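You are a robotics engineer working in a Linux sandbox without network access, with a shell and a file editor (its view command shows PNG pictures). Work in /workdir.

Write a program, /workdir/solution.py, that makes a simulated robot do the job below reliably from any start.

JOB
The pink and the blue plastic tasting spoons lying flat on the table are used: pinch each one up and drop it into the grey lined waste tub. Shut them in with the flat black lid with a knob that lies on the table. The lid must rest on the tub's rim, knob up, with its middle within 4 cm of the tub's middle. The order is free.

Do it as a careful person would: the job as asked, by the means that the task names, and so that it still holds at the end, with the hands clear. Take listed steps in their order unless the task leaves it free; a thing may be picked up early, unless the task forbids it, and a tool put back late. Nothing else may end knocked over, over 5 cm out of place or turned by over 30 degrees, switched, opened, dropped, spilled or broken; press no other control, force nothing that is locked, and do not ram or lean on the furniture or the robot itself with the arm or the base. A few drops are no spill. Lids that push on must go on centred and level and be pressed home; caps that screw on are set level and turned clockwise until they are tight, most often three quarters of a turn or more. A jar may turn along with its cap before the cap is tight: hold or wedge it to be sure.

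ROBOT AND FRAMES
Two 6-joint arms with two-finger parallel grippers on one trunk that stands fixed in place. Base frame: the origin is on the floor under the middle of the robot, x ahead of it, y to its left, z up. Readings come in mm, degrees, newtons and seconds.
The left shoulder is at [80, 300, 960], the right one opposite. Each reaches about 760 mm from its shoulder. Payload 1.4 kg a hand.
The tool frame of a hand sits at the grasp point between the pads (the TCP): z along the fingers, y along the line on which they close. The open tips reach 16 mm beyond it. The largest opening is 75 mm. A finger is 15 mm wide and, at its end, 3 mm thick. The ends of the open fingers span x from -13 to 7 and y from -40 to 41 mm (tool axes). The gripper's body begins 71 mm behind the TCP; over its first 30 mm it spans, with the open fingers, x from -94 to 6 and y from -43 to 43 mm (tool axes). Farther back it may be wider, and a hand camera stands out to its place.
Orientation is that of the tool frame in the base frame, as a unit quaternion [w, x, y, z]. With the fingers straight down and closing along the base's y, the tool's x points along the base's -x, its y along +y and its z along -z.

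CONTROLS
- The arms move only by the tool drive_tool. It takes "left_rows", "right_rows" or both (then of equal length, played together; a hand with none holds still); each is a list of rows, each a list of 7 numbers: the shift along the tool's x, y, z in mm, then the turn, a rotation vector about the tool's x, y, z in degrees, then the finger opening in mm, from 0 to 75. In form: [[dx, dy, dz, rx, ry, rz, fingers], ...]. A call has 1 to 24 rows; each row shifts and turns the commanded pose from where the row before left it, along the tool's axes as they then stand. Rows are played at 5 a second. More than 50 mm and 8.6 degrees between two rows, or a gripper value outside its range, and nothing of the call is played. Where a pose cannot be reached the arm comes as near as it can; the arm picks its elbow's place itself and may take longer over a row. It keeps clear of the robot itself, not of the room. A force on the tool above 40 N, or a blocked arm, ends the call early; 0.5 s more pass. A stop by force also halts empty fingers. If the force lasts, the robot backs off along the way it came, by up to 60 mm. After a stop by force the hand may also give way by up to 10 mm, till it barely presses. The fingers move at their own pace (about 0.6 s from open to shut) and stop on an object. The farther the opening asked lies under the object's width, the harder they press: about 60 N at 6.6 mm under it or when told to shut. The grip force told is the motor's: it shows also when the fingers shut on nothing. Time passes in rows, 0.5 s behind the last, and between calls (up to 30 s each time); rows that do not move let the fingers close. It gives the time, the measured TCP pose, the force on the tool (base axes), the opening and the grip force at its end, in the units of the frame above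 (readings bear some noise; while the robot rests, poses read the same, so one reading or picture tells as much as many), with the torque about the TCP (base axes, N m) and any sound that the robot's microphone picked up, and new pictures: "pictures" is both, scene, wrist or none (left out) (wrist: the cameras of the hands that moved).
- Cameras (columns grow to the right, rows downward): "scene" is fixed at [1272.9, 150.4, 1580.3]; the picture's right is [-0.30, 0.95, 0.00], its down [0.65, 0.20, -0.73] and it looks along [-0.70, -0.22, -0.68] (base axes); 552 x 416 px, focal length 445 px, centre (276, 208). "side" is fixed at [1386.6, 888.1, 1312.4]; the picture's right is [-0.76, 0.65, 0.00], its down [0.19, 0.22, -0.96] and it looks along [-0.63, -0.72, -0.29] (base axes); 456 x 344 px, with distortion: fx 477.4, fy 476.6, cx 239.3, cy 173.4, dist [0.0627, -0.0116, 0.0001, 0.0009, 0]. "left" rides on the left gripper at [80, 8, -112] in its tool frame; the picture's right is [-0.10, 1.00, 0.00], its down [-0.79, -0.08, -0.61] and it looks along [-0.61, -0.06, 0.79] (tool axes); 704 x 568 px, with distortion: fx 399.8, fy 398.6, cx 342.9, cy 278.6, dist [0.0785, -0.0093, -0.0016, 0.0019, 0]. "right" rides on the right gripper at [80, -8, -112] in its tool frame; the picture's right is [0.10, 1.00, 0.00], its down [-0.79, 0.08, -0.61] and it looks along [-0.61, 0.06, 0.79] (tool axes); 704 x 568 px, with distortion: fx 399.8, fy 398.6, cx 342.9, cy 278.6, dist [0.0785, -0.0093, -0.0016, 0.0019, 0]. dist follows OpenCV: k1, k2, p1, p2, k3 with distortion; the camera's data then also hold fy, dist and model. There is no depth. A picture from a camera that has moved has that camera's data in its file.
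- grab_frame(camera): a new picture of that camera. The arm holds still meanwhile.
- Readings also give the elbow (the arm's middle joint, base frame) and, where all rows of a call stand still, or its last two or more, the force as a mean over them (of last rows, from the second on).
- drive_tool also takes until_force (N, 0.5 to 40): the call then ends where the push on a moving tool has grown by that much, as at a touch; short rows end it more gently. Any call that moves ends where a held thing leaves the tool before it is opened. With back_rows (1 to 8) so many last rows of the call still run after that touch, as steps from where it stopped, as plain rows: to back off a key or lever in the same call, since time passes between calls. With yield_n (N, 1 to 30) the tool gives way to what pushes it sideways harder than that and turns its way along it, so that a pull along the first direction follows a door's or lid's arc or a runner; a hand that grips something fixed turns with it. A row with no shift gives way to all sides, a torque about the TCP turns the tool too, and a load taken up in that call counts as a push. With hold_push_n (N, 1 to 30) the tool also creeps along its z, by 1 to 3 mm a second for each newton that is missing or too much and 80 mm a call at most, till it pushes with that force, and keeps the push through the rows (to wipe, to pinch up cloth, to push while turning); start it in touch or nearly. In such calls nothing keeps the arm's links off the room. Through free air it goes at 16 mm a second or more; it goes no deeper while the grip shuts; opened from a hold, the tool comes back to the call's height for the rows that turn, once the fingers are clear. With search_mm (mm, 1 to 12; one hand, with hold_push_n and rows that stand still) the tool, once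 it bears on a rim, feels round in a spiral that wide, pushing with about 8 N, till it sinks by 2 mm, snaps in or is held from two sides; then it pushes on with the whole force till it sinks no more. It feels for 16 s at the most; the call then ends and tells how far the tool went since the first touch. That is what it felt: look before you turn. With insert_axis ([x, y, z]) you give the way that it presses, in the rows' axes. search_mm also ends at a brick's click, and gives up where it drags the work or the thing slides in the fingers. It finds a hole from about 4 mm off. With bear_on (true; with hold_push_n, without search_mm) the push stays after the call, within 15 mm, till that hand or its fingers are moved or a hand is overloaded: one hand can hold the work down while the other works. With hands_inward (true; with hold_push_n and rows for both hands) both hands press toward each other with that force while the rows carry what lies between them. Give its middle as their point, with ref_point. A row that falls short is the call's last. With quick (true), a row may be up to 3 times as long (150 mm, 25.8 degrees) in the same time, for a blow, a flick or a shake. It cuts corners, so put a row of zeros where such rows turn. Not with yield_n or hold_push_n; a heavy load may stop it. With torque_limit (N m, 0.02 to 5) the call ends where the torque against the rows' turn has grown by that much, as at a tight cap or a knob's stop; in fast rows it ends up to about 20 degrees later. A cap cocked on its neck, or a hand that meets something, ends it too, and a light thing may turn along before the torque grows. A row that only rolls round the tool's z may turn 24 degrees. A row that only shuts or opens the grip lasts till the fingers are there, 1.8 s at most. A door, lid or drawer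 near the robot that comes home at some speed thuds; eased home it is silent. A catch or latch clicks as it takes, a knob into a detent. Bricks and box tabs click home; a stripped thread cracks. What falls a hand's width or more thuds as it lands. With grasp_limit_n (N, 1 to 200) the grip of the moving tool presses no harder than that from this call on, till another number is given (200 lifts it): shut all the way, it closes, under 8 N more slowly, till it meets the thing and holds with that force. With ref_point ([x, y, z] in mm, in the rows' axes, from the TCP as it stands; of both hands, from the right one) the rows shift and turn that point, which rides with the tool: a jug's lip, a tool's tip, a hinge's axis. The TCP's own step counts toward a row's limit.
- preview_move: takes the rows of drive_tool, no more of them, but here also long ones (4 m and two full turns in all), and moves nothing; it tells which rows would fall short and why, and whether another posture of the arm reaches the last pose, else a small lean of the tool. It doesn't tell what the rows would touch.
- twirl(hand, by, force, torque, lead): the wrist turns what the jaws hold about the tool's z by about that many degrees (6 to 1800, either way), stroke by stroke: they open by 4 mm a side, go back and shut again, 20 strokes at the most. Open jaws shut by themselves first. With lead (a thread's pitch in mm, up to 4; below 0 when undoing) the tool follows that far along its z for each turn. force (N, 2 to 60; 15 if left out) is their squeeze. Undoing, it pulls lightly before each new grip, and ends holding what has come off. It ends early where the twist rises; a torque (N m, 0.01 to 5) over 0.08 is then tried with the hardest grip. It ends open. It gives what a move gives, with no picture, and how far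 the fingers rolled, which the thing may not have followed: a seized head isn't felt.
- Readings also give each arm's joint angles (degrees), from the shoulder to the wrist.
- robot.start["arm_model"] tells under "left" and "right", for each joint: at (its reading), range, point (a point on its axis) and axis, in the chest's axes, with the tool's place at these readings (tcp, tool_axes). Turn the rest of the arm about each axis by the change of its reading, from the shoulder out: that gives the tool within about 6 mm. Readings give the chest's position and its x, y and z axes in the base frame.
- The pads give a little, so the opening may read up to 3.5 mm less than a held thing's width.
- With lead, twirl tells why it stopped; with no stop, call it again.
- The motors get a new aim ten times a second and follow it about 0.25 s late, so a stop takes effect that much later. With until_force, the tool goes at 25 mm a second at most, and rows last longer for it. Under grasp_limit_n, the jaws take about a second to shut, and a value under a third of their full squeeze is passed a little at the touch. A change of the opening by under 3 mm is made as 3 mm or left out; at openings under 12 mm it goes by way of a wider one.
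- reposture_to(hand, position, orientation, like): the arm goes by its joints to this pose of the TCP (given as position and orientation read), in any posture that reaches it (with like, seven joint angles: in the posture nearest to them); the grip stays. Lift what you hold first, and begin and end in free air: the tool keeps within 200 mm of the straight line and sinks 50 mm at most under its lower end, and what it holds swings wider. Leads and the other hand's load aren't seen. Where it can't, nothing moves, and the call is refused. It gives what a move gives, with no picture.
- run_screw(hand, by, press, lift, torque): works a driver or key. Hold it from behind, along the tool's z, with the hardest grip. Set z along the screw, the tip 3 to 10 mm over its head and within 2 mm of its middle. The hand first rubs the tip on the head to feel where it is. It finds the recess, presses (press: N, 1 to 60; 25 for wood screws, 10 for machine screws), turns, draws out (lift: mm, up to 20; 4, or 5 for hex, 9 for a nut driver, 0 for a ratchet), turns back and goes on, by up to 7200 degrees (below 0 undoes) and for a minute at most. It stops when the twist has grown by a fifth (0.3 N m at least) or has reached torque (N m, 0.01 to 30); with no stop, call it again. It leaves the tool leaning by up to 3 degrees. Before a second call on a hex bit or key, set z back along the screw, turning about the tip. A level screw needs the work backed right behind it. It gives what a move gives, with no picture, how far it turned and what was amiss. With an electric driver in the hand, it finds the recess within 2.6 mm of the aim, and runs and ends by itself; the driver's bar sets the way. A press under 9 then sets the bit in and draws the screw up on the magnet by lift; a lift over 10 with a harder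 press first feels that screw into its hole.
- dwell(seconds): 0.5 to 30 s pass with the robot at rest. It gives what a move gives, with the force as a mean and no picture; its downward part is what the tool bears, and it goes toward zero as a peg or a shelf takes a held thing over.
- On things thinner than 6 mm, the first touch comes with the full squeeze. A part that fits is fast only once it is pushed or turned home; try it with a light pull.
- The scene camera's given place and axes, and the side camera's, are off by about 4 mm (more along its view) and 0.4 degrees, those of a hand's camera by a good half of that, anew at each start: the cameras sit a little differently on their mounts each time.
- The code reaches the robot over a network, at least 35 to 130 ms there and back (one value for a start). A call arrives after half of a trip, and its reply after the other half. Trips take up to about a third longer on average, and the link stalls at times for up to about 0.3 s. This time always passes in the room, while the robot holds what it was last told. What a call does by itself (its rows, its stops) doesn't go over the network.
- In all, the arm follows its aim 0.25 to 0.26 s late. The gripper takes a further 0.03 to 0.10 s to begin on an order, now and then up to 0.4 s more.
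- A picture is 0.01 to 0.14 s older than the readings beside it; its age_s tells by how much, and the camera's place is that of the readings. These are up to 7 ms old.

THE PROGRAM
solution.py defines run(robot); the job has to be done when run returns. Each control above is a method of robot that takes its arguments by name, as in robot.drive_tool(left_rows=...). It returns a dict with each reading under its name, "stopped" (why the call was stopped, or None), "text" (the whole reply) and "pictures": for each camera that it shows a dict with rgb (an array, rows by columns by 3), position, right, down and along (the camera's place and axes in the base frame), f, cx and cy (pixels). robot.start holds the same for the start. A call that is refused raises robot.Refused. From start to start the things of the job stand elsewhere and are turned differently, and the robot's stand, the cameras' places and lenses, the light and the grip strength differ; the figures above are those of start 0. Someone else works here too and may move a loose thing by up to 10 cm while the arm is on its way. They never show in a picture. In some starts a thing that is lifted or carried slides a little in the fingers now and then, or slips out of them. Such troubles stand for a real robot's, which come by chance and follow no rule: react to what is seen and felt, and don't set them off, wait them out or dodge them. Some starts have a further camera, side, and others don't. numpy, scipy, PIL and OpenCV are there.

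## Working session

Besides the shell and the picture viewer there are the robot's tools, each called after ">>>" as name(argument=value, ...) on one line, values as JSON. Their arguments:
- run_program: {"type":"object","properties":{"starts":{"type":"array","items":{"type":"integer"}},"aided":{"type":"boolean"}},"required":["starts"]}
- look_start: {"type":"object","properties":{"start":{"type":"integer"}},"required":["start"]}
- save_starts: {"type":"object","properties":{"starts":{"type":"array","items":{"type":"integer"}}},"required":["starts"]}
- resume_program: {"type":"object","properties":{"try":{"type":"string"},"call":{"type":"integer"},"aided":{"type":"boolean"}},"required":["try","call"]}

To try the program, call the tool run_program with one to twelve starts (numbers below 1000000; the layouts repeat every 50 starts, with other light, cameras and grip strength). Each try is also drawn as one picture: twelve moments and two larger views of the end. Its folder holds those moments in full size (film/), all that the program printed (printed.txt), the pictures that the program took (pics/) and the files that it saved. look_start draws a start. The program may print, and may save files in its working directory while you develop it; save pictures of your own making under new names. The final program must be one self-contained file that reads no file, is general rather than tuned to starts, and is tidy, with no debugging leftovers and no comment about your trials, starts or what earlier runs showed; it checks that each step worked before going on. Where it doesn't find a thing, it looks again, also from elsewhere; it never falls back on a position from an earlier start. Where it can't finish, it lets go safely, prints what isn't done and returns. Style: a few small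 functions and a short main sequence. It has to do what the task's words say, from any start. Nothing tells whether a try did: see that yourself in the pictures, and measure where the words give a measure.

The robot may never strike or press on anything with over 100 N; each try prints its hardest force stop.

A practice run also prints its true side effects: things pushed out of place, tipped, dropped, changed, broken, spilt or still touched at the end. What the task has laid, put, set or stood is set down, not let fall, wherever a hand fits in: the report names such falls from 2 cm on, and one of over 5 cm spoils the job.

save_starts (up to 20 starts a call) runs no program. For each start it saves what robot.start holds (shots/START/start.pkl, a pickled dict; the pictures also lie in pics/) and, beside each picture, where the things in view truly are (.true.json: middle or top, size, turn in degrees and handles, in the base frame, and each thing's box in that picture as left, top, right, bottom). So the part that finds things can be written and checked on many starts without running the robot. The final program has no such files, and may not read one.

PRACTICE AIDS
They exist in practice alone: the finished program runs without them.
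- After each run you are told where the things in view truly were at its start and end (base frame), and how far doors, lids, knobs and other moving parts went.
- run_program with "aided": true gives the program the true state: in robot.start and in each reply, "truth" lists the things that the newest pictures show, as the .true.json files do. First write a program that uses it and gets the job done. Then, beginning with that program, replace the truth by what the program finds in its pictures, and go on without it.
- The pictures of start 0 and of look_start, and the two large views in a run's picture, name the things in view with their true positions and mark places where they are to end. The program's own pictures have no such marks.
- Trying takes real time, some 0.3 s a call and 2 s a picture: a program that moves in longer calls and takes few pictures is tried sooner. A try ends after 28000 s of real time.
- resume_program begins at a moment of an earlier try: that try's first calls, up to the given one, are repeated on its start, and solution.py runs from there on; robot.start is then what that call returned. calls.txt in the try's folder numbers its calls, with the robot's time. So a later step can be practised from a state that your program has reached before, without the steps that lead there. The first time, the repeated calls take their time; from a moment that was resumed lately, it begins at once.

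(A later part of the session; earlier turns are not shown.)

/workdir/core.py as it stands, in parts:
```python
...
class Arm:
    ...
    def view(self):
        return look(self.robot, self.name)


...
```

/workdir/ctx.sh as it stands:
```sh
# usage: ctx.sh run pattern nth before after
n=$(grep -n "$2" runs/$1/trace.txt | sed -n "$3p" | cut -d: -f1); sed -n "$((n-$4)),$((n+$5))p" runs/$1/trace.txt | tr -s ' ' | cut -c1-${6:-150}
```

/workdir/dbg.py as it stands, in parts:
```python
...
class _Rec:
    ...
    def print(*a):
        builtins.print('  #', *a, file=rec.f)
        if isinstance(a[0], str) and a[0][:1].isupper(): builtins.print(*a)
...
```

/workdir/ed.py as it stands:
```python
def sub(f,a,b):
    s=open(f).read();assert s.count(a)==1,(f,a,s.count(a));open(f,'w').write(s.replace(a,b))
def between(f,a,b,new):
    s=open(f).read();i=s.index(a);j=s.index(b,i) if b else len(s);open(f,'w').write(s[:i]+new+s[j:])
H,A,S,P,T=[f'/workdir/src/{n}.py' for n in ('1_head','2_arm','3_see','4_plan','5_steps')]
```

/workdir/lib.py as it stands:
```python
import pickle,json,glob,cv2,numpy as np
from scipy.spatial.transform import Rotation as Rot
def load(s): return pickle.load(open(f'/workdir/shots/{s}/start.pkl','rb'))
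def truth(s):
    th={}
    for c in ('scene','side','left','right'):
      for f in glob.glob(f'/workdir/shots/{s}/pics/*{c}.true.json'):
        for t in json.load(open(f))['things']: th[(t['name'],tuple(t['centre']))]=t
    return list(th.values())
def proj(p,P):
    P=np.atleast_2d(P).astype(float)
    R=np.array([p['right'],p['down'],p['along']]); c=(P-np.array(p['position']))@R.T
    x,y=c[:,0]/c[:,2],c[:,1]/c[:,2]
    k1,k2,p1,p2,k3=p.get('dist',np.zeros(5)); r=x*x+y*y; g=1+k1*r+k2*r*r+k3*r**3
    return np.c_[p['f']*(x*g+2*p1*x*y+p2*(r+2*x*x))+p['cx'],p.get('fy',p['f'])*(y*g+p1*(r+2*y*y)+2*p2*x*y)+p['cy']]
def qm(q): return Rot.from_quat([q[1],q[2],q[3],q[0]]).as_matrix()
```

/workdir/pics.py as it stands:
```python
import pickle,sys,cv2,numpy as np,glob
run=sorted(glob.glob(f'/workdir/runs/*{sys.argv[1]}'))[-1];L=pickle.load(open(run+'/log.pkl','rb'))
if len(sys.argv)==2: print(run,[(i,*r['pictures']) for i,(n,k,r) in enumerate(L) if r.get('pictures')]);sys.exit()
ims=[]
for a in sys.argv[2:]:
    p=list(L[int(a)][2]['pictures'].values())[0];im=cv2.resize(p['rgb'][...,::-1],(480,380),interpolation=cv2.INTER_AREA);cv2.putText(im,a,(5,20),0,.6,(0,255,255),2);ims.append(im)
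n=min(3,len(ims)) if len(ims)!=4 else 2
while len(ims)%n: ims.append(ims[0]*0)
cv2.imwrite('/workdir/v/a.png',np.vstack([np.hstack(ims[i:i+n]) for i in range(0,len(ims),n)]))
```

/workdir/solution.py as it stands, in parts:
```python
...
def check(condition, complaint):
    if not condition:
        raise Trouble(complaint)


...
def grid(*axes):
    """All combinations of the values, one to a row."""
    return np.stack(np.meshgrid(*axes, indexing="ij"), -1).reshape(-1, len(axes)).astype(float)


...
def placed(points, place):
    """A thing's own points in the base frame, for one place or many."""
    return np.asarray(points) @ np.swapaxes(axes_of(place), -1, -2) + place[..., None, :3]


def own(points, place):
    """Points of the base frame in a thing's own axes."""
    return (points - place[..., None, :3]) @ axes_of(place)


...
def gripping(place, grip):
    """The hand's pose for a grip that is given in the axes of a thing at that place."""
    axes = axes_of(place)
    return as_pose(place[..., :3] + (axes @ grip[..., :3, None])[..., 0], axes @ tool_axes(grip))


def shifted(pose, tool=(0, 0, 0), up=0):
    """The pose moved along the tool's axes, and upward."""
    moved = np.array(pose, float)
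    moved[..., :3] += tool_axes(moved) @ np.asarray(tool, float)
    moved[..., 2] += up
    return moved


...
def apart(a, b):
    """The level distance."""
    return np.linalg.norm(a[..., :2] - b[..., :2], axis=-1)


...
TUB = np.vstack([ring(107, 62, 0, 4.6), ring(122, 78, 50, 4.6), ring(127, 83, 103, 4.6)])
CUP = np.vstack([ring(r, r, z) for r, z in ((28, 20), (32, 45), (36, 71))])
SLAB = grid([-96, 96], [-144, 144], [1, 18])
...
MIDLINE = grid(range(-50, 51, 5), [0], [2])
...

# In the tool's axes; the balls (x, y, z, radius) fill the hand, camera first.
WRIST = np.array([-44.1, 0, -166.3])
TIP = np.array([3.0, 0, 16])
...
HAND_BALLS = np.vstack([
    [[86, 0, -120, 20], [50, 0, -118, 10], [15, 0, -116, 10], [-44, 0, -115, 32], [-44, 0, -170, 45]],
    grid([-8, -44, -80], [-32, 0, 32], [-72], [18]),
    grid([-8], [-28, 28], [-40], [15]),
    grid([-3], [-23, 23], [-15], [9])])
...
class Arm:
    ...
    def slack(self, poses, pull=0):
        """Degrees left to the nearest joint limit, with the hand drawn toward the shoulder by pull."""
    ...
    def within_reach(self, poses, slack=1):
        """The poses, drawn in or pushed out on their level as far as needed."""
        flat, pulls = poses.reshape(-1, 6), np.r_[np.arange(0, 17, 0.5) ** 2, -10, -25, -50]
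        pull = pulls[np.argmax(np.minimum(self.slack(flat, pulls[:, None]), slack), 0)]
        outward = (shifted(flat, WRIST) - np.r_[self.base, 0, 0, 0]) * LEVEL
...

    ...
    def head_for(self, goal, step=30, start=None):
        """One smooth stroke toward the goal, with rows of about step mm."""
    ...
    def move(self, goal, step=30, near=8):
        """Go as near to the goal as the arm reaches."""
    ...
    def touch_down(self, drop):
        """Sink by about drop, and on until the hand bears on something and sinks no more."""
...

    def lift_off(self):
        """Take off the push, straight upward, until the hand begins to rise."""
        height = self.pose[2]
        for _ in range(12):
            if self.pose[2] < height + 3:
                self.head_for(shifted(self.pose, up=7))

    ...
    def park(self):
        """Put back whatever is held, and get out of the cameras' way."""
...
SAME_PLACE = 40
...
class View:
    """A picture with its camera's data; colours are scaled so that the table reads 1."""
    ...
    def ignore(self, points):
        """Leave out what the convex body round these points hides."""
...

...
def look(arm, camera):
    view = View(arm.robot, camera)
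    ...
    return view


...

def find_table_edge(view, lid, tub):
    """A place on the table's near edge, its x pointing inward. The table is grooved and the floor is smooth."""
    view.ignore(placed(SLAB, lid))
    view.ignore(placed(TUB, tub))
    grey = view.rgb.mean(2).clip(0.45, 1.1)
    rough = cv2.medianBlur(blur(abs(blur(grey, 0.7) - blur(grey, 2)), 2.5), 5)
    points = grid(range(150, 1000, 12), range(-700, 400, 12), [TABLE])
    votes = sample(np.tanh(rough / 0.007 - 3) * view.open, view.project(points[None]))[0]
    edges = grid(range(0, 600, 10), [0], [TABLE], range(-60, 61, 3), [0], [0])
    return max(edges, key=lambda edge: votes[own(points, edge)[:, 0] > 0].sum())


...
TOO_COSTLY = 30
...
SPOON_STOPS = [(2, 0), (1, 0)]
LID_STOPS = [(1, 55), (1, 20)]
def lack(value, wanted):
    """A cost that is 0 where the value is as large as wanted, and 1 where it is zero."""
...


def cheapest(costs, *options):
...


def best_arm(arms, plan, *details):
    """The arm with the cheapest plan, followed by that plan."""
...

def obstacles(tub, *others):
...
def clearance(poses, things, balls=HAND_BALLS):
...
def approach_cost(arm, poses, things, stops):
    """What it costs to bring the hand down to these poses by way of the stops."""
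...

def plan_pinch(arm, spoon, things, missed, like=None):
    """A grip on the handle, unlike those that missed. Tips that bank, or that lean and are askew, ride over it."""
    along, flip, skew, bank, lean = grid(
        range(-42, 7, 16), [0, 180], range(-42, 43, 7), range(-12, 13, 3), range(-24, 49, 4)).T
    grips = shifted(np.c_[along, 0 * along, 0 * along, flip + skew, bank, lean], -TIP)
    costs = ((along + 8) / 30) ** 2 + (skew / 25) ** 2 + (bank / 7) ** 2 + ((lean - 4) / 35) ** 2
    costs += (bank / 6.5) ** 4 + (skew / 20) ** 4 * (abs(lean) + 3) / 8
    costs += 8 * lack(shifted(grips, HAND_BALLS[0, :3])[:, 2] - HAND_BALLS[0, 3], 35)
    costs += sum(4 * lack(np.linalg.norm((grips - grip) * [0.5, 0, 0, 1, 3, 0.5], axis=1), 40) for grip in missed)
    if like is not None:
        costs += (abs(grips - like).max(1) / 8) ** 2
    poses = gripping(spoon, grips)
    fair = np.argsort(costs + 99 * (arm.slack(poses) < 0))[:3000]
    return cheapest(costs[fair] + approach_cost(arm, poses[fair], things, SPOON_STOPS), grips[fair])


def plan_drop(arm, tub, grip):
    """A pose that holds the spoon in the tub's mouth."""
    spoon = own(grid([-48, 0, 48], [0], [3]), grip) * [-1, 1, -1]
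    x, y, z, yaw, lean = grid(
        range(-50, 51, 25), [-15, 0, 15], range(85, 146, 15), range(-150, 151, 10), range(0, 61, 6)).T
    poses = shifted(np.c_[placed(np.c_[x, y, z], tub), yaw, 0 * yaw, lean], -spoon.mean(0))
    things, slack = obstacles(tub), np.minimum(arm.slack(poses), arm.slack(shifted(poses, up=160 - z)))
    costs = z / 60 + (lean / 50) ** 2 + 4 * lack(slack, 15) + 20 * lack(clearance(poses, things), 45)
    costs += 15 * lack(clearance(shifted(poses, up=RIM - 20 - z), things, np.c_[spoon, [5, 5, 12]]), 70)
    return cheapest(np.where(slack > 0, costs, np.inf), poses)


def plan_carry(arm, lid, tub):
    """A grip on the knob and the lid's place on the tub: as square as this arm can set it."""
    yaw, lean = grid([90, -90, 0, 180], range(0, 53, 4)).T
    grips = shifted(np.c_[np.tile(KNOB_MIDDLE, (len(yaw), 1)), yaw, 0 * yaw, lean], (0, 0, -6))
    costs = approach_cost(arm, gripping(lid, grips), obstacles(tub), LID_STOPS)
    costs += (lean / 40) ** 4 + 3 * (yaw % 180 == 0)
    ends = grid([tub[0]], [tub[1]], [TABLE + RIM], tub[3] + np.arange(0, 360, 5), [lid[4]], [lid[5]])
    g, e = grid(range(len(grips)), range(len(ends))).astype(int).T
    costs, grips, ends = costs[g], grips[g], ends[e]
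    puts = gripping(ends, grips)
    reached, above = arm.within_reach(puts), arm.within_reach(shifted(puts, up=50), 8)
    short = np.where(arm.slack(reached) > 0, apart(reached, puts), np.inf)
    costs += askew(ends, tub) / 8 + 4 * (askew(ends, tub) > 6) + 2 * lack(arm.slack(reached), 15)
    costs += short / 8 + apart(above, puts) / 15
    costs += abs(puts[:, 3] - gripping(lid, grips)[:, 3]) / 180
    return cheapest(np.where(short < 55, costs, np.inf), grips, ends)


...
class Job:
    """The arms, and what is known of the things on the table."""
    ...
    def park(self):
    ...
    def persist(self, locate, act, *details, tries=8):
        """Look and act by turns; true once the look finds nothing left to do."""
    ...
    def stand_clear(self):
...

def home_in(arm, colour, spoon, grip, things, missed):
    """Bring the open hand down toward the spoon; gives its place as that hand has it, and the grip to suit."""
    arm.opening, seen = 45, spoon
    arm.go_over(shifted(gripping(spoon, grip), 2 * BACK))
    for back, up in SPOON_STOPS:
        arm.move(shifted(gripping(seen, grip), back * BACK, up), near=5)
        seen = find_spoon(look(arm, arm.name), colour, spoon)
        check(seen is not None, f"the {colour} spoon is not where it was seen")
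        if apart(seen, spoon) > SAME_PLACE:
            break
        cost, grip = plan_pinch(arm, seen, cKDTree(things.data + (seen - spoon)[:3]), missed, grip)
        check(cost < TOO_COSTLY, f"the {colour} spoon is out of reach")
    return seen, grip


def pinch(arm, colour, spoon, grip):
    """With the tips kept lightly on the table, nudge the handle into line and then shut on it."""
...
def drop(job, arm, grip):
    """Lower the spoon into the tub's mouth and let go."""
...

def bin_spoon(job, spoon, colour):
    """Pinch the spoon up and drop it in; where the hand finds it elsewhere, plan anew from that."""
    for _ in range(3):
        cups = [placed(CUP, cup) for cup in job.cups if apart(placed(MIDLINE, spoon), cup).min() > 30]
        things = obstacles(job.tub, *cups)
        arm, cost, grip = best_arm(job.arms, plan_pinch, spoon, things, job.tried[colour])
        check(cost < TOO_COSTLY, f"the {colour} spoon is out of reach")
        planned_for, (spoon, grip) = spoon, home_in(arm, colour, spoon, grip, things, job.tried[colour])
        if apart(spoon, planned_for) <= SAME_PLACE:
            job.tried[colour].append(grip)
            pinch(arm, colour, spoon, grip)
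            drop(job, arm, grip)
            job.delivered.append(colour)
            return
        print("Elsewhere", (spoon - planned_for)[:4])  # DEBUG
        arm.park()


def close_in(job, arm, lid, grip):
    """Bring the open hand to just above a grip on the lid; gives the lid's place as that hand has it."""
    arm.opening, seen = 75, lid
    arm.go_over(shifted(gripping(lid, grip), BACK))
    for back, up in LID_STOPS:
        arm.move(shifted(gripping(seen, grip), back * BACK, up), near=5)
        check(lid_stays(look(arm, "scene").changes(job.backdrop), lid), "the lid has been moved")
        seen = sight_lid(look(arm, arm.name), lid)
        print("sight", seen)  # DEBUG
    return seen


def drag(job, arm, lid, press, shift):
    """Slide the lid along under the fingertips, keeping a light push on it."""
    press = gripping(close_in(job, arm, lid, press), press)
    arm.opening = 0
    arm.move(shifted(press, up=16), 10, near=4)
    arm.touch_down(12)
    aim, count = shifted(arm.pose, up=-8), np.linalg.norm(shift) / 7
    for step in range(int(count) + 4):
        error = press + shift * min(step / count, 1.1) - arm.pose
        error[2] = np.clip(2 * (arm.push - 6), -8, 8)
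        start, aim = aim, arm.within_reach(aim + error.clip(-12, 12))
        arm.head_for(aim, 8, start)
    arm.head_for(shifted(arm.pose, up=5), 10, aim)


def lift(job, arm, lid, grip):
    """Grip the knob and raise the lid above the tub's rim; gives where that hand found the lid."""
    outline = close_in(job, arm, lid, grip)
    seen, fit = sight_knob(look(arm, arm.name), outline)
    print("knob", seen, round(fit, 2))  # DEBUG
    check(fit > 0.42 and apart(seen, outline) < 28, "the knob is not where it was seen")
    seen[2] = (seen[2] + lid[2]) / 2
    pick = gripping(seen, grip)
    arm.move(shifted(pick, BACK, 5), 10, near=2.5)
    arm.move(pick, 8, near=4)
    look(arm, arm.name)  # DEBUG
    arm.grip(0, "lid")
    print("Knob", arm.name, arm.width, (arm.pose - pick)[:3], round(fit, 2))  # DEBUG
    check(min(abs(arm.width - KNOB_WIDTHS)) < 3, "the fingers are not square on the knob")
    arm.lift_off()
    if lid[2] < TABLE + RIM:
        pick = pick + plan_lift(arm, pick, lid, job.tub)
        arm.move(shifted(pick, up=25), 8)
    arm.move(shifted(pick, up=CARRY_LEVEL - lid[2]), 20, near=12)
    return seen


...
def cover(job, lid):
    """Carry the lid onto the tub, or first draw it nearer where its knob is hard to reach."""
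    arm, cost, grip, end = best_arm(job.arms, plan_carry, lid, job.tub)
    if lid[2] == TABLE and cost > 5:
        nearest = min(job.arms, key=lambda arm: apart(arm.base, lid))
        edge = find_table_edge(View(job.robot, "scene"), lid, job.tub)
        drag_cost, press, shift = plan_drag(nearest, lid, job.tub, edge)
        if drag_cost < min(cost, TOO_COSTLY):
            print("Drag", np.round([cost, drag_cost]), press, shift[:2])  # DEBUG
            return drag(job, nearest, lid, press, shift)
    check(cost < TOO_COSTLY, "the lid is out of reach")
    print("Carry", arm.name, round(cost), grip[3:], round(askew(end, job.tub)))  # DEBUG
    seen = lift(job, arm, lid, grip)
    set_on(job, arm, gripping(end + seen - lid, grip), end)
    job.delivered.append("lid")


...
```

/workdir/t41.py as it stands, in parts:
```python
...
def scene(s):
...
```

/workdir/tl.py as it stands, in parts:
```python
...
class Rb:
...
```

```bash
cd /workdir && sh ctx.sh 024_start30 '# Carry' 1 8 48 140 | grep -v 'grab_frame scene$\|grab_frame right\|still'; ls runs/023_start33/pics | tr '\n' ' '; ls runs/023_start30/pics | tr '\n' ' '
```

```text
111 t=175 r n=6 [ 645.4 -309.8 965.4 -1.4 -0.6 42.1] w=0.0 g=43 F=[-5.3, -0.5, -2.6] 
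112 t=178 r n=16 [ 309.1 -558.9 960.1 -46. -0.2 9.8] w=0.0 g=43 F=[-0.9, 1.9, -1.1] 
113 grab_frame scene TRUE r lid [745.0, -308.0, 774.0] 179.0 0;
 # tub [572.1 -43.3 750. 43.8 0. 0. ] 0.63 [0.61]
 # lid [ 736.7 -308.9 750. 179. 0. 0. ] 0.8 [3.3 9.5]
 # lid [ 589.2 -118.7 859. 360.7 0. 0. ] 0.28 [10.6 14.5]
 # Carry right 9 [180. 0. 52.] 5
116 t=186 r n=18 [ 719.7 -320.2 974.4 -1.6 -0.1 54. ] w=75.0 g=0 F=[-15.5, 0.2, -3.2] 
117 t=188 r n=3 [ 712.6 -320.2 951. -1.3 -0. 50.2] w=75.0 g=0 F=[-16.4, -0.1, -3.3] 
118 t=189 r n=5 [ 721.6 -317.5 842.8 -0.7 0.1 50.6] w=75.0 g=0 F=[17.1, -0.7, -1.5] 
119 t=190 r n=3 [ 720.5 -318. 868.3 -0.8 -0.1 52.4] w=75.0 g=0 F=[4.8, 0.1, -0.7] 
120 t=192 r n=3 [ 720. -318.6 864.7 -0.9 -0.1 52.4] w=75.0 g=0 F=[9.0, 0.7, 0.3] 
 # lid [ 735.5 -308.8 750. 179.2 0. 0. ] 0.67 [8.7 4.3]
 # sight [ 760.4 -311.6 774.4 179.2 0.9 -6.3]
123 t=194 r n=4 [ 742. -320.4 868.2 -0.6 -0.7 60.1] w=75.0 g=0 F=[-0.5, 0.4, 2.1] 
124 t=196 r n=3 [ 737. -320.6 847. -0.9 -0.9 58.6] w=75.0 g=0 F=[-4.7, -0.7, 2.2] 
 # lid [ 735.4 -308.4 750. 179. 0. 0. ] 0.72 [8.9 6.9]
 # sight [ 756.2 -308.9 773.9 179.3 1. -5.8]
 # knob [ 763.5 -309. 773.7 179.3 1. -5.8] 0.82
128 t=199 r n=5 [ 738. -318.2 815.5 -1. -1. 56.8] w=75.0 g=0 F=[-10.9, 0.3, 3.1] 
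129 t=201 r n=3 [ 742.4 -317.7 822.1 -0.7 -0.9 57.7] w=75.0 g=0 F=[-7.1, 0.6, 1.3] 
130 t=203 r n=7 [ 793.2 -319. 858.4 -0.9 -1. 66.8] w=75.0 g=0 F=[-14.4, 0.4, 5.7] 
131 t=205 r n=10 [ 774. -317.6 804.9 -0.7 -0.9 60.4] w=75.0 g=0 F=[9.2, -0.7, 4.2] 
132 t=207 r n=4 [ 768.4 -319. 804.1 -0.7 -0.9 57.5] w=75.0 g=0 F=[0.9, -0.2, 6.9] 
134 t=208 r n=3 [ 768.6 -318.6 803.9 -0.5 -0.9 57.4] w=59.8 g=56 F=[-4.8, -1.0, 6.5] 
 # Knob right 59.8 [-0.3 -0.1 4.4] 0.82
135 t=209 r n=3 [ 768.5 -318.3 804.6 -0.7 -1. 57.4] w=59.8 g=55 F=[-9.1, 0.2, 5.0] 
136 t=211 r n=3 [ 769.7 -319.2 802.2 -0.7 -0.9 57.7] w=59.8 g=56 F=[10.2, -0.2, -2.8] ['stopped in row 3 (right hand): the force on the tool
137 t=212 r n=3 [ 768.7 -319.3 811.2 -0.7 -1. 57.4] w=59.8 g=56 F=[2.7, 0.1, -2.6] 
138 t=214 r n=8 [ 760.2 -360.6 813.2 -0.4 -1.3 56.2] w=59.8 g=56 F=[0.1, 0.8, -1.6] 
139 t=216 r n=4 [ 762.3 -364.2 826.1 -0.9 -0.9 57. ] w=59.8 g=56 F=[-14.7, 2.3, -0.5] 
140 t=218 r n=9 [ 736.3 -361.5 945.5 -0.5 -0.5 57.2] w=59.6 g=56 F=[3.6, 0.1, -3.8] 
141 t=219 r n=3 [ 735.7 -360. 971.3 -0.7 -0.8 58.8] w=59.6 g=56 F=[-17.3, 1.8, -5.5] 
142 t=220 r n=3 [ 739.3 -360.6 961.9 -0.8 -0.9 58.2] w=59.6 g=56 F=[7.6, 0.2, -1.0] 
143 t=225 r n=19 [573. -77. 958. -37.7 -0.4 58.7] w=59.6 g=56 F=[0.5, -0.7, -0.8] 
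144 grab_frame scene TRUE r lid [576.0, -79.0, 921.0] 144.0 13;
 # lid [564.7 -75.3 908.5 140. 0. 0. ] 0.5 [15. 5.1]
 # tub [577.1 -40.7 750. 46.5 0. 0. ] 0.22 [0.21]
 # held [-17. 9.2 0. 2. 0. 0. ]
145 t=227 r n=4 [583.7 -44. 972. -38.7 6.5 59.4] w=59.6 g=56 F=[-5.9, -6.0, 0.4] 
146 t=229 r n=6 [573. -53.8 943.1 -38.1 0.5 57.8] w=59.6 g=56 F=[6.3, 7.9, 5.4] 
147 t=230 r n=5 [577.9 -47.6 937.2 -37.6 1.4 58.2] w=59.8 g=56 F=[-7.3, -5.0, 4.4] 
148 t=232 r n=4 [580.1 -47.3 930.5 -38. 1.3 58.7] w=59.8 g=56 F=[-5.1, -5.2, 5.3] 
149 t=233 r n=4 [581. -47.1 929.9 -37.9 1.1 58.6] w=59.6 g=56 F=[-5.7, -5.3, 5.2] 
150 t=234 r n=4 [581.6 -47.4 927.2 -38.4 1.1 58.6] w=59.8 g=56 F=[3.0, 3.1, 7.4] 
151 t=236 r n=5 [582.9 -48.4 917.1 -38.8 2.1 59.2] w=59.8 g=56 F=[3.2, 4.1, 8.2] 
152 t=238 r n=4 [582.9 -48.5 915.4 -38.8 2.6 59.3] w=59.8 g=56 F=[2.9, 4.6, 9.1] 
000_left.json 000_left.png 000_right.json 000_right.png 000_scene.json 000_scene.png 000_side.json 000_side.png 013_scene.json 013_scene.png 014_scene.json 014_scene.png 015_scene.json 015_scene.png 020_left.json 020_left.png 023_left.json 023_left.png 037_right.json 037_right.png 040_right.json 040_right.png 067_scene.json 067_scene.png 075_scene.json 075_scene.png 076_scene.json 076_scene.png 077_scene.json 077_scene.png 078_scene.json 078_scene.png 082_left.json 082_left.png 084_left.json 084_left.png 108_scene.json 108_scene.png 115_scene.json 115_scene.png 116_scene.json 116_scene.png 117_scene.json 117_scene.png 118_scene.json 118_scene.png 119_scene.json 119_scene.png 120_scene.json 120_scene.png 123_scene.json 123_scene.png 124_right.json 124_right.png 126_scene.json 126_scene.png 127_right.json 127_right.png 165_scene.json 165_scene.png 166_scene.json 166_scene.png 170_scene.json 170_scene.png 171_right.json 171_right.png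 173_scene.json 173_scene.png 174_right.json 174_right.png 175_right.json 175_right.png 194_scene.json 194_scene.png 195_scene.json 195_scene.png 199_scene.json 199_scene.png 200_right.json 200_right.png 202_scene.json 202_scene.png 203_right.json 203_right.png 204_right.json 204_right.png 221_scene.json 221_scene.png 222_scene.json 222_scene.png 225_scene.json 225_scene.png 226_right.json 226_right.png 228_scene.json 228_scene.png 229_right.json 229_right.png 230_right.json 230_right.png 244_scene.json 244_scene.png 259_scene.json 259_scene.png 260_scene.json 260_scene.png 000_left.json 000_left.png 000_right.json 000_right.png 000_scene.json 000_scene.png 000_side.json 000_side.png 011_scene.json 011_scene.png 012_scene.json 012_scene.png 013_scene.json 013_scene.png 020_left.json 020_left.png 022_left.json 022_left.png 049_scene.json 049_scene.png 050_scene.json 050_scene.png 054_right.json 054_right.png 056_right.json 056_right.png 080_scene.json 080_scene.png 087_scene.json 087_scene.png 088_scene.json 088_scene.png 089_scene.json 089_scene.png 090_scene.json 090_scene.png 094_left.json 094_left.png 096_left.json 096_left.png 120_scene.json 120_scene.png 126_scene.json 126_scene.png 127_scene.json 127_scene.png 128_scene.json 128_scene.png 129_scene.json 129_scene.png 130_scene.json 130_scene.png 131_scene.json 131_scene.png 134_scene.json 134_scene.png 135_right.json 135_right.png 138_scene.json 138_scene.png 139_right.json 139_right.png 168_scene.json 168_scene.png 169_scene.json 169_scene.png 170_scene.json 170_scene.png 174_scene.json 174_scene.png 175_right.json 175_right.png 177_scene.json 177_scene.png 178_right.json 178_right.png 179_right.json 179_right.png 198_scene.json 198_scene.png 199_scene.json 199_scene.png 200_scene.json 200_scene.png 204_scene.json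 204_scene.png 205_right.json 205_right.png 207_scene.json 207_scene.png 208_right.json 208_right.png 209_right.json 209_right.png 229_scene.json 229_scene.png 255_scene.json 255_scene.png 256_scene.json 256_scene.png 
```

```bash
cd /workdir && cp -r src src_v4 && cat > e61.py <<'E'
from ed import *
between(P,'def plan_pinch(','def plan_drop(','''def choose_grip(arm, spoon, grips, costs, things, tried, like=None):
    """The cheapest grip on a spoon: with the hand clear of the table, unlike those tried and near the one it is like."""
    body = HAND_BALLS[HAND_BALLS[:, 2] < -50]
    costs += 8 * lack((placed(body[:, :3] * [-1, 1, -1], grips)[..., 2] - body[:, 3]).min(1), 35)
    costs += sum(4 * lack(np.linalg.norm((grips - grip) * [0.5, 0, 0, 1, 3, 0.5], axis=1), 40) for grip in tried)
    if like is not None:
        costs += (abs(grips - like).max(1) / 8) ** 2
    poses = gripping(spoon, grips)
    fair = np.argsort(costs + 99 * (arm.slack(poses) < 0))[:3000]
    return cheapest(costs[fair] + approach_cost(arm, poses[fair], things, SPOON_STOPS), grips[fair])


def plan_pinch(arm, spoon, *context):
    """A grip on the handle. Tips that bank, or that lean and are askew, ride over it."""
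    along, flip, skew, bank, lean = grid(
        range(-42, 7, 16), [0, 180], range(-42, 43, 7), range(-12, 13, 3), range(-24, 49, 4)).T
    grips = shifted(np.c_[along, 0 * along, 0 * along, flip + skew, bank, lean], -TIP)
    costs = ((along + 8) / 30) ** 2 + (skew / 25) ** 2 + (bank / 7) ** 2 + ((lean - 4) / 35) ** 2
    costs += (bank / 6.5) ** 4 + (skew / 20) ** 4 * (abs(lean) + 3) / 8
    return choose_grip(arm, spoon, grips, costs, *context)


def plan_press(arm, spoon, *context):
    """Where to set the shut fingertips on a spoon in order to slide it."""
    along, yaw, bank, lean = grid([-42, -10, 36], range(-180, 180, 15), range(-54, 55, 6), range(-24, 49, 6)).T
    grips = shifted(np.c_[along, 0 * along, 0 * along + 2, yaw, bank, lean], -TIP)
    return choose_grip(arm, spoon, grips, 5 + (bank / 35) ** 2 + (lean / 40) ** 2, *context)


def plan_slide(arm, spoon, press, things, edge):
    """A shift that brings the spoon within easy reach, clear of other things and of the table's edge."""
    shifts = grid(range(-140, 141, 20), range(-140, 141, 20), *[[0]] * 4)
    costs = np.linalg.norm(shifts, axis=1) / 60 + ((apart(spoon + shifts, arm.base) - 530).clip(0) / 40) ** 2
    costs += 50 * lack(own((spoon + shifts)[:, :3], edge)[:, 0], 80)
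    for part in np.linspace(shifts / 3, shifts, 3):
        costs += 10 * lack(clearance(spoon + part, things, np.insert(MIDLINE, 3, 10, axis=1)), 80)
        costs += 10 * lack(clearance(press + part, things), 40) + 5 * lack(arm.slack(press + part), 15)
    return shifts[np.argmin(costs)]


''')
sub(P,'''    costs = approach_cost(arm, gripping(lid, grips), obstacles(tub), LID_STOPS)
''','''    picks = gripping(lid, grips)
    costs = approach_cost(arm, picks, obstacles(tub), LID_STOPS) + 2 * lack(arm.slack(picks, -25), 15)
''')
sub(P,'gripping(lid, grips)[:, 3]) / 180','picks[g, 3]) / 180')
sub(H,'fill the hand, camera first.','fill the hand and its camera.')
sub(S,'''def find_table_edge(view, lid, tub):''','''def find_table_edge(view, *things):''')
sub(S,'''    view.ignore(placed(SLAB, lid))
    view.ignore(placed(TUB, tub))
    grey''','''    for thing in things:
        view.ignore(thing)
    grey''')
sub(A,'''    def lift_off(self):''','''    def slide(self, press, shift):
        """Set the shut fingertips on a thing and slide it along, keeping a light push on it."""
        self.opening = 0
        self.move(shifted(press, up=16), 10, near=3)
        self.touch_down(12)
        look(self, self.name)  # DEBUG
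        aim, count = shifted(self.pose, up=-8), max(np.linalg.norm(shift) / 7, 1)
        for step in range(int(count) + 4):
            error = press + shift * min(step / count, 1.1) - self.pose
            error[2] = np.clip(2 * (self.push - 6), -8, 8)
            start, aim = aim, self.within_reach(aim + error.clip(-12, 12))
            self.head_for(aim, 8, start)
        look(self, self.name)  # DEBUG
        self.head_for(shifted(self.pose, up=5), 10, aim)

    def lift_off(self):''')
between(T,'def drag(','def lift(','')
sub(T,'''find_table_edge(View(job.robot, "scene"), lid, job.tub)''','''find_table_edge(View(job.robot, "scene"), placed(SLAB, lid), placed(TUB, job.tub))''')
sub(T,'''            return drag(job, nearest, lid, press, shift)''','''            return nearest.slide(gripping(close_in(job, nearest, lid, press), press), shift)''')
sub(T,'def home_in(arm, colour, spoon, grip, things, missed):','def home_in(job, arm, colour, spoon, grip, plan, things):')
sub(T,'plan_pinch(arm, seen, cKDTree(things.data + (seen - spoon)[:3]), missed, grip)','plan(arm, seen, cKDTree(things.data + (seen - spoon)[:3]), job.tried[colour], grip)')
between(T,'def bin_spoon(','def close_in(','''def bin_spoon(job, spoon, colour):
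    """Pinch the spoon up and drop it in, or first slide it to a better place. If it turns up elsewhere, plan anew."""
    for _ in range(3):
        cups = [placed(CUP, cup) for cup in job.cups if apart(placed(MIDLINE, spoon), cup).min() > 30]
        things, edge = obstacles(job.tub, *cups), find_table_edge(View(job.robot, "scene"), placed(TUB, job.tub))
        choices = [(*best_arm(job.arms, plan, spoon, things, job.tried[colour]), plan) for plan in (plan_pinch, plan_press)]
        arm, cost, grip, plan = min(choices, key=lambda choice: choice[1])
        print("choice", [round(choice[1], 1) for choice in choices], edge)  # DEBUG
        check(cost < TOO_COSTLY, f"the {colour} spoon is out of reach")
        seen, grip = home_in(job, arm, colour, spoon, grip, plan, things)
        if apart(seen, spoon) <= SAME_PLACE:
            job.tried[colour].append(grip)
            if plan is plan_press:
                print("Slide", colour, arm.name, shifted(grip, TIP)[[0, 3, 4, 5]], plan_slide(arm, spoon, gripping(spoon, grip), things, edge)[:2])  # DEBUG
                return arm.slide(gripping(seen, grip), plan_slide(arm, spoon, gripping(spoon, grip), things, edge))
            pinch(arm, colour, seen, grip)
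            drop(job, arm, grip)
            return job.delivered.append(colour)
        print("Elsewhere", (seen - spoon)[:4])  # DEBUG
        spoon = seen
        arm.park()


''')
E
python3 e61.py && cat > t53.py <<'E'
from tl import *
import time
from t41 import scene
for s in list(range(30)):
    arms,tub,cups,sp,lid=scene(s);d=load(s)
    a=find_table_edge(View(Rb(d),'scene'),placed(SLAB,lid),placed(TUB,tub));b=find_table_edge(View(Rb(d),'scene'),placed(TUB,tub))
    print(s,a[[0,3]],'' if (a==b).all() else b[[0,3]],int(own(tub[:3],a)[0,0]),end=' | ')
print()
for sp,tub,cups,e in (([783,312,750,-131,0,0],[538,41,750,0,0,0],[[755,440],[755,540]],[400,0,750,0,0,0]),([705,234,750,-127,0,0],[485,8,750,45,0,0],[[364,350]],[250,0,750,45,0,0])):
    sp,tub,e=(np.array(v,float) for v in (sp,tub,e));things=obstacles(tub,*[CUP+[*c,750] for c in cups])
    for yaw in (sp[3],sp[3]+180,90,0):
      sp[3]=yaw
      for plan in (plan_pinch,plan_press):
        t=time.time();a,c,g=best_arm(arms,plan,sp,things,[]);print(plan.__name__,a.name,round(c,1),shifted(g,TIP)[[0,3,4,5]],gripping(sp,g),a.slack(gripping(sp,g)[None]),round(time.time()-t,1),plan_slide(a,sp,gripping(sp,g),things,e)[:2])
E
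python3 t53.py
cat > x4.py <<'E'

def run(robot):
    job = Job(robot)
    print("Result", job.persist(stray_spoon, bin_spoon, "blue", tries=4))
    job.stand_clear()
E
cat src/*.py x4.py dbg.py > solution.py
```

```text
0 [270.  45.]  109 | 1 [330.   0.] [330.  -3.] 132 | 2 [270.   0.]  151 | 3 [320.   0.]  117 | 4 [180.  45.]  321 | 5 [200.  45.]  212 | 6 [190.  45.]  257 | 7 [210.  45.]  221 | 8 [190.  45.]  197 | 9 [170.  45.]  251 | 10 [380.   0.]  108 | 11 [200.  45.]  281 | 12 [270.  45.]  323 | 13 [210.  45.]  222 | 14 [250.  45.]  177 | 15 [270.  45.]  119 | 16 [190.  45.]  246 | 17 [160.  45.]  262 | 18 [300.   0.]  113 | 19 [280.  45.]  120 | 20 [270.  42.]  141 | 21 [250.  45.]  239 | 22 [190.  45.]  285 | 23 [190.  45.]  202 | 24 [230.  48.]  318 | 25 [270.  39.] [310.  60.] 210 | 26 [320.   0.]  158 | 27 [200.  45.]  290 | 28 [260.  45.]  298 | 29 [270.  45.]  144 | 
plan_pinch left inf [-10.   0.   0.   4.] [ 788.3  318.1  766.2 -131.     0.     4. ] [-16.6] 0.2 [-140.  -80.]
plan_press left 7.1 [36. 30. 42.  0.] [ 748.3  283.9  763.9 -101.    42.    -0. ] [15.9] 0.3 [-140.  -20.]
plan_pinch left 50.8 [-42. -28. -12.  48.] [745.3 279.3 762.7  21.  -12.   48. ] [4.5] 0.2 [-140.  -40.]
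plan_press left 6.9 [ -42. -150.   42.    0.] [ 744.4  279.4  763.9 -101.    42.    -0. ] [19.] 0.3 [-140.  -20.]
plan_pinch left inf [-10.   0.   0.   4.] [783.  303.9 766.2  90.    0.    4. ] [-10.2] 0.2 [-140.  -40.]
plan_press left 10.1 [-10. -15. -48.  24.] [770.7 301.4 762.6  75.  -48.   24. ] [13.4] 0.3 [-140.  -20.]
plan_pinch left 7.5 [-42.   0.   0.  48.] [731.1 312.  762.9  -0.    0.   48. ] [16.6] 0.2 [-140.    0.]
plan_press left 6.5 [-42.  75. -36.  24.] [731.  310.8 764.8  75.  -36.   24. ] [18.9] 0.3 [-140.    0.]
plan_pinch left 22.7 [-42. 159.  -9.  44.] [721.6 264.6 763.4  32.   -9.   44. ] [3.4] 0.2 [-100.   20.]
plan_press left 5.8 [36. 45. 24. 18.] [676.5 206.4 766.7 -82.   24.   18. ] [18.5] 0.4 [-100.   60.]
plan_pinch left 34.3 [  6. -28.  -9.  40.] [700.4 237.4 764.   25.   -9.   40. ] [16.5] 0.3 [-100.   20.]
plan_press left 5.8 [-10.  30. -30.   0.] [691.4 230.  765.9  83.  -30.   -0. ] [20.5] 0.4 [-100.   60.]
plan_pinch left 41.1 [-26. 208.   9.  48.] [698.6 215.8 762.8 -62.    9.   48. ] [3.1] 0.2 [-100.   20.]
plan_press left 5.7 [ 36.   0. -30.   0.] [697.  273.  765.9  90.  -30.    0. ] [20.9] 0.4 [-100.   20.]
plan_pinch left 1.2 [-10.   0.   0.  40.] [687.  234.  764.2  -0.    0.   40. ] [26.] 0.4 [-100.   20.]
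plan_press left 5.5 [-42.  90. -24.   0.] [656.5 237.  766.6  90.  -24.    0. ] [22.1] 0.4 [-100.   80.]
```

>>> run_program(starts=[34,84], aided=true)

```text
start 34: the program ran to its end; ended at 179 s after 110 calls; force stops 0; side effects: none; picture: runs/025_start34/film.png
truly, at the start (base frame, mm): tasting spoon middle [516.0, 229.0, 752.0], turned -14.0 degrees; lined waste tub middle [543.0, 41.0, 810.0], turned 0.0 degrees; tasting spoon middle [783.0, 312.0, 752.0], turned -131.0 degrees; chocolate hopper lid middle [597.0, -306.0, 774.0], turned -171.0 degrees; sundae bowl middle [540.0, -570.0, 773.0], turned -90.0 degrees; blue striped paper cup middle [755.0, 440.0, 786.0], turned 60.0 degrees; pink striped paper cup middle [755.0, 540.0, 786.0], turned 10.0 degrees; sundae bowl middle [540.0, -705.0, 773.0], turned -90.0 degrees
truly, at the end (base frame, mm): tasting spoon middle [516.0, 229.0, 752.0], turned -14.0 degrees; lined waste tub middle [543.0, 41.0, 810.0], turned 0.0 degrees; tasting spoon middle [532.0, 40.0, 756.0], turned 115.0 degrees; chocolate hopper lid middle [597.0, -306.0, 774.0], turned -171.0 degrees; sundae bowl middle [540.0, -570.0, 773.0], turned -90.0 degrees; sundae bowl middle [540.0, -705.0, 773.0], turned -90.0 degrees
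Elsewhere [-44.5 -41.9   9.5 360. ]
Slide blue left [36. 30. 36.  0.] [-140.   40.]
Pinch blue left [-10. 173.   0.  36.] 6.5
Result True
calls 111

start 84: the program ran to its end; ended at 143 s after 97 calls; force stops 0; side effects: none; picture: runs/025_start84/film.png
truly, at the start (base frame, mm): tasting spoon middle [516.0, 229.0, 752.0], turned -14.0 degrees; lined waste tub middle [543.0, 41.0, 810.0], turned 0.0 degrees; tasting spoon middle [783.0, 312.0, 752.0], turned -131.0 degrees; chocolate hopper lid middle [597.0, -306.0, 774.0], turned -171.0 degrees; sundae bowl middle [540.0, -570.0, 773.0], turned -90.0 degrees; blue striped paper cup middle [755.0, 440.0, 786.0], turned 60.0 degrees; pink striped paper cup middle [755.0, 540.0, 786.0], turned 10.0 degrees; sundae bowl middle [540.0, -705.0, 773.0], turned -90.0 degrees
truly, at the end (base frame, mm): tasting spoon middle [516.0, 229.0, 752.0], turned -14.0 degrees; lined waste tub middle [543.0, 41.0, 810.0], turned 0.0 degrees; tasting spoon middle [513.0, 47.0, 756.0], turned -128.0 degrees; chocolate hopper lid middle [597.0, -306.0, 774.0], turned -171.0 degrees; sundae bowl middle [540.0, -570.0, 773.0], turned -90.0 degrees; sundae bowl middle [540.0, -705.0, 773.0], turned -90.0 degrees
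Slide blue left [  36. -135.  -42.    6.] [-140.    0.]
Pinch blue left [  6. 173.  -3.  40.] 5.9
Result True
calls 98
```

```bash
cd /workdir && sed -n '14,58p' runs/025_start34/trace.txt | tr -s ' ' | cut -c1-140; grep -o 'TRUE spoon[^;]*' runs/025_start84/trace.txt
```

```text
 # spoon blue 0.86 [ 785.6 310. 749.9 -131.2 0. -0. ]
13 grab_frame scene
 # choice [np.float64(inf), np.float64(7.5)] [430. 0. 750. 0. 0. 0.]
14 t=24 l n=24 [639.3 382.2 969.8 -74.9 35.4 1.5] w=44.8 g=0 F=[3.2, -0.6, 1.5] 
15 t=27 l n=8 [ 709. 289.9 960.5 -101.6 42.3 -0.5] w=44.8 g=0 F=[-12.5, 1.1, -1.6] 
16 t=29 l n=7 [ 709.4 286.8 816.3 -101.6 42.6 -0.1] w=44.8 g=0 F=[-7.9, 0.8, 2.2] 
17 grab_frame left
 # spoon blue 0.94 [779.6 309.5 758. 232.4 2.4 -2. ]
18 t=30 l n=3 [723.3 281.2 791.6 -98.6 44.6 -0.6] w=44.8 g=0 F=[1.9, 0.6, 0.9] 
19 grab_frame left
 # spoon blue 0.95 [741.2 268.1 759.4 228.7 1.6 0.2]
 # Elsewhere [-44.5 -41.9 9.5 360. ]
20 t=32 l n=3 [723.8 281.1 791.5 -98.5 44.9 -0.6] w=44.8 g=0 F=[-2.0, 1.0, 0.6] 
21 t=33 l n=3 [722.3 281.3 790.3 -98.4 44.3 -0.5] w=44.8 g=0 F=[3.0, 1.0, -1.0] 
22 t=34 l n=3 [720.1 281.9 789.2 -98.3 43.5 -0.6] w=44.8 g=0 F=[0.3, -0.2, -2.1] 
23 t=36 l n=3 [720.5 281.6 798.4 -98.4 43.8 -0.6] w=44.8 g=0 F=[5.4, -1.2, -2.2] 
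24 t=38 l n=7 [701.3 284.9 845. -98.2 44.1 -0.5] w=44.8 g=0 F=[7.5, -1.1, -0.7] 
25 t=40 l n=6 [699.9 284.8 957.2 -98.2 43.6 -0.5] w=44.8 g=0 F=[-0.9, 0.5, -3.3] 
26 t=45 l n=24 [376.1 543. 963.1 20.9 7.3 8.1] w=44.8 g=0 F=[7.5, 5.0, 3.1] 
27 t=47 l n=8 [308.4 557.6 960.3 45.6 0. 10. ] w=44.8 g=0 F=[3.6, 3.3, 2.0] 
28 grab_frame scene TRUE spoon [742.0, 272.0, 752.0] -132.0 0;
 # choice [np.float64(17.1), np.float64(6.1)] [430. 0. 750. 0. 0. 0.]
29 t=53 l n=24 [613.8 343.8 967.5 -73.9 31.5 2.7] w=44.8 g=0 F=[-11.0, 0.2, -3.6] 
30 t=56 l n=8 [ 672.1 249.1 962.1 -100.8 37.8 1.3] w=44.8 g=0 F=[-12.3, 2.0, -3.2] 
31 t=58 l n=7 [ 671.2 246.5 831.4 -101. 37.8 1.2] w=44.8 g=0 F=[0.9, -0.2, 1.4] 
32 t=59 l n=3 [ 668.3 247.8 821.6 -100.7 37. 1.1] w=44.8 g=0 F=[-11.5, 1.7, 0.9] 
33 grab_frame left
 # spoon blue 0.95 [738.5 270.9 759.1 230. 2.6 -0.5]
34 t=61 l n=3 [685. 248.2 797.8 -99.4 38.4 1.2] w=44.8 g=0 F=[3.7, -0.9, 0.4] 
35 grab_frame left
 # spoon blue 0.95 [738.4 270.3 759.9 229.5 2.6 0. ]
 # Slide blue left [36. 30. 36. 0.] [-140. 40.]
36 t=63 l n=5 [704. 242.7 790.5 -99.2 38.4 1.3] w=0.0 g=42 F=[-8.3, 1.8, 1.5] 
37 t=65 l n=5 [703.5 242.3 777.4 -99.2 37.9 1.5] w=0.0 g=42 F=[-6.4, 1.8, 1.0] 
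38 t=66 l n=4 [705.3 242.5 777.1 -99.4 38.3 1.5] w=0.0 g=42 F=[-4.4, 0.5, 3.3] 
39 t=68 l n=4 [708.1 242.3 776.7 -99.3 39.1 1.5] w=0.0 g=42 F=[-3.8, 0.4, 3.0] 
40 t=69 l n=4 [710.4 241.6 776.5 -99.2 39.7 1.4] w=0.0 g=42 F=[-4.9, 0.3, 3.3] 
41 t=70 l n=4 [713.1 241. 776. -99.3 40.5 1.5] w=0.0 g=42 F=[-2.3, 0.2, 4.0] 
42 grab_frame left
43 t=72 l n=4 [712.8 240.5 775.9 -99.8 40.4 1.2] w=0.0 g=43 F=[5.1, 0.4, 3.5] 
44 t=73 l n=4 [ 711. 243.4 775.9 -100. 40.5 0.9] w=0.0 g=42 F=[7.7, -2.0, 0.8] 
45 t=75 l n=4 [ 704.3 244.3 775.1 -100.1 39.9 1.4] w=0.0 g=42 F=[6.3, -2.2, 2.5] 
46 t=76 l n=4 [ 696.1 245.6 774.8 -100.1 39.2 1.7] w=0.0 g=42 F=[7.4, -1.8, 2.0] 
47 t=78 l n=4 [689.9 247.4 774.2 -99.7 39.8 2. ] w=0.0 g=42 F=[6.0, -1.0, 4.0] 
48 t=79 l n=4 [682.6 249.7 773.4 -99.5 39.3 2. ] w=0.0 g=42 F=[5.4, -1.0, 4.3] 
TRUE spoon [516.0, 229.0, 752.0] -14.0 0
TRUE spoon [783.0, 312.0, 752.0] -131.0 0
TRUE spoon [691.0, 312.0, 752.0] -133.0 0
TRUE spoon [517.0, 58.0, 934.0] 170.0 22
TRUE spoon [513.0, 47.0, 756.0] -128.0 0
```

```bash
cd /workdir && grep -o 'TRUE spoon[^;]*' runs/025_start34/trace.txt; sh ctx.sh 025_start84 '# Slide' 1 3 36 120; python3 pics.py 025_start34;python3 pics.py 025_start84
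```

```text
TRUE spoon [516.0, 229.0, 752.0] -14.0 0
TRUE spoon [783.0, 312.0, 752.0] -131.0 0
TRUE spoon [742.0, 272.0, 752.0] -132.0 0
TRUE spoon [647.0, 312.0, 752.0] -132.0 0
TRUE spoon [532.0, 54.0, 939.0] 170.0 11
TRUE spoon [532.0, 40.0, 756.0] 115.0 179
19 t=29 l n=4 [731.2 283.7 794.6 97. -44.6 3.9] w=44.9 g=0 F=[6.4, -0.4, -0.1] 
20 grab_frame left
 # spoon blue 0.93 [786.3 323.3 759.5 231.2 3.2 -0.3]
 # Slide blue left [ 36. -135. -42. 6.] [-140. 0.]
21 t=31 l n=5 [750.5 295.5 785.5 97.9 -44.1 3.4] w=0.0 g=44 F=[-16.0, -1.5, 2.9] 
22 t=32 l n=3 [752.5 295.6 788.9 98.3 -44.2 3.1] w=0.0 g=44 F=[9.7, 0.1, -1.2] 
23 t=34 l n=5 [751.8 296.7 779.6 98.5 -44.1 2.9] w=0.0 g=44 F=[-6.1, -1.1, 2.4] 
24 t=35 l n=4 [754. 296.5 779. 98.7 -44.9 2.7] w=0.0 g=44 F=[-10.7, -0.4, 4.3] 
25 t=36 l n=4 [755.8 296.9 778.7 98.7 -45.4 2.7] w=0.0 g=45 F=[-2.4, -0.6, 3.2] 
26 t=38 l n=4 [758.5 296.6 778.7 98.6 -46. 2.7] w=0.0 g=44 F=[-1.6, -1.1, 3.6] 
27 grab_frame left
28 t=39 l n=4 [760. 296.2 777.9 98.9 -47.1 2.4] w=0.0 g=44 F=[0.4, 0.5, 3.6] 
29 t=41 l n=5 [752.3 295.5 778.1 99. -45.8 2.1] w=0.0 g=45 F=[-10.9, 0.0, 3.0] 
30 t=42 l n=4 [745. 295.7 778. 98.6 -45.8 2.5] w=0.0 g=44 F=[7.9, 0.1, 2.7] 
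31 t=43 l n=4 [738.5 296.6 777.5 98.5 -45.8 2.7] w=0.0 g=45 F=[6.9, 0.5, 2.4] 
32 t=45 l n=4 [732.7 294.9 777.1 98.5 -45.7 2.9] w=0.0 g=45 F=[9.9, -0.5, 2.2] 
33 t=46 l n=4 [725. 295.3 775.9 98.2 -46.1 3. ] w=0.0 g=44 F=[-1.2, 0.2, 4.9] 
34 t=48 l n=4 [715.9 297.8 776.2 98. -44.7 3.3] w=0.0 g=45 F=[7.3, -0.7, 3.4] 
35 t=49 l n=4 [707.8 296.3 775.9 98.1 -45.5 3.2] w=0.0 g=44 F=[6.7, -0.1, 3.9] 
36 t=50 l n=4 [700. 296.3 774.6 98.5 -45.3 2.9] w=0.0 g=44 F=[3.0, 0.0, 5.0] 
37 t=52 l n=4 [690.8 295.5 774.8 98.2 -45. 3.2] w=0.0 g=44 F=[6.6, 0.0, 4.5] 
38 t=53 l n=4 [686.1 296.1 774.5 98.5 -45.3 2.8] w=0.0 g=44 F=[9.6, 0.1, 3.4] 
39 t=55 l n=4 [685.7 295.1 782.6 99.5 -47.7 1.8] w=0.0 g=45 F=[-0.9, 0.3, 1.2] ['stopped in row 4 (left hand): the arm w
40 t=56 l n=5 [681.8 295.3 778.6 98.2 -46. 3. ] w=0.0 g=44 F=[3.2, -0.2, 0.0] 
41 t=58 l n=4 [680.3 295.3 778. 98.1 -46.3 3.1] w=0.0 g=44 F=[2.3, 1.3, 0.5] 
42 t=59 l n=4 [679.4 294.4 776.9 98.3 -47. 3. ] w=0.0 g=45 F=[-1.0, -1.0, 2.9] 
43 t=60 l n=4 [676.8 295.9 776.7 98.3 -46.1 3. ] w=0.0 g=45 F=[5.4, -0.4, 1.1] 
44 t=62 l n=4 [674.9 295.8 776. 98.4 -46.5 2.9] w=0.0 g=44 F=[5.8, 0.6, 3.9] 
45 t=63 l n=4 [671.5 295.8 774.8 98.5 -46.3 2.7] w=0.0 g=45 F=[5.2, 0.0, 3.6] 
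46 t=64 l n=4 [667.9 294.7 773.9 98.2 -45.8 3. ] w=0.0 g=45 F=[3.2, -0.4, 6.6] 
47 t=66 l n=4 [659.4 296. 773.7 98.5 -45.3 2.9] w=0.0 g=45 F=[5.3, -0.7, 5.2] 
48 t=68 l n=4 [658.9 295.2 781.4 99.3 -47.2 2.1] w=0.0 g=45 F=[-0.7, -0.5, 0.5] ['stopped in row 4 (left hand): the arm 
49 t=69 l n=5 [656.4 294.9 778. 98.1 -45.5 3.2] w=0.0 g=44 F=[-3.0, 0.3, 3.5] 
50 t=71 l n=4 [656.4 293.8 777.4 97.4 -46.2 3.7] w=0.0 g=44 F=[1.8, 0.2, 2.0] 
51 t=72 l n=4 [656.9 296.6 776.4 98.3 -46.4 2.7] w=0.0 g=45 F=[-4.6, -0.2, 7.0] 
52 grab_frame left
53 t=77 l n=24 [708.7 305.1 930.4 122.9 -73.1 -21.8] w=0.0 g=44 F=[-1.5, -0.2, -1.5] 
54 t=78 l n=3 [709.2 305.2 961. 123.9 -73.7 -23. ] w=0.0 g=45 F=[0.7, 0.0, -4.3] 
55 t=84 l n=24 [313.6 556.2 962. 46.5 -1.4 10. ] w=0.0 g=44 F=[-2.0, -3.3, -3.0] 
56 grab_frame scene TRUE spoon [691.0, 312.0, 752.0] -133.0 0;
/workdir/runs/025_start34 [(0, 'scene', 'right', 'left', 'side'), (10, 'scene'), (11, 'scene'), (12, 'scene'), (13, 'scene'), (17, 'left'), (19, 'left'), (28, 'scene'), (33, 'left'), (35, 'left'), (42, 'left'), (67, 'left'), (73, 'scene'), (74, 'scene'), (75, 'scene'), (79, 'left'), (82, 'left'), (89, 'left'), (104, 'scene'), (109, 'scene'), (110, 'scene')]
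/workdir/runs/025_start84 [(0, 'scene', 'right', 'left', 'side'), (11, 'scene'), (12, 'scene'), (13, 'scene'), (14, 'scene'), (18, 'left'), (20, 'left'), (27, 'left'), (52, 'left'), (56, 'scene'), (57, 'scene'), (58, 'scene'), (64, 'left'), (68, 'left'), (75, 'left'), (91, 'scene'), (96, 'scene'), (97, 'scene')]
```

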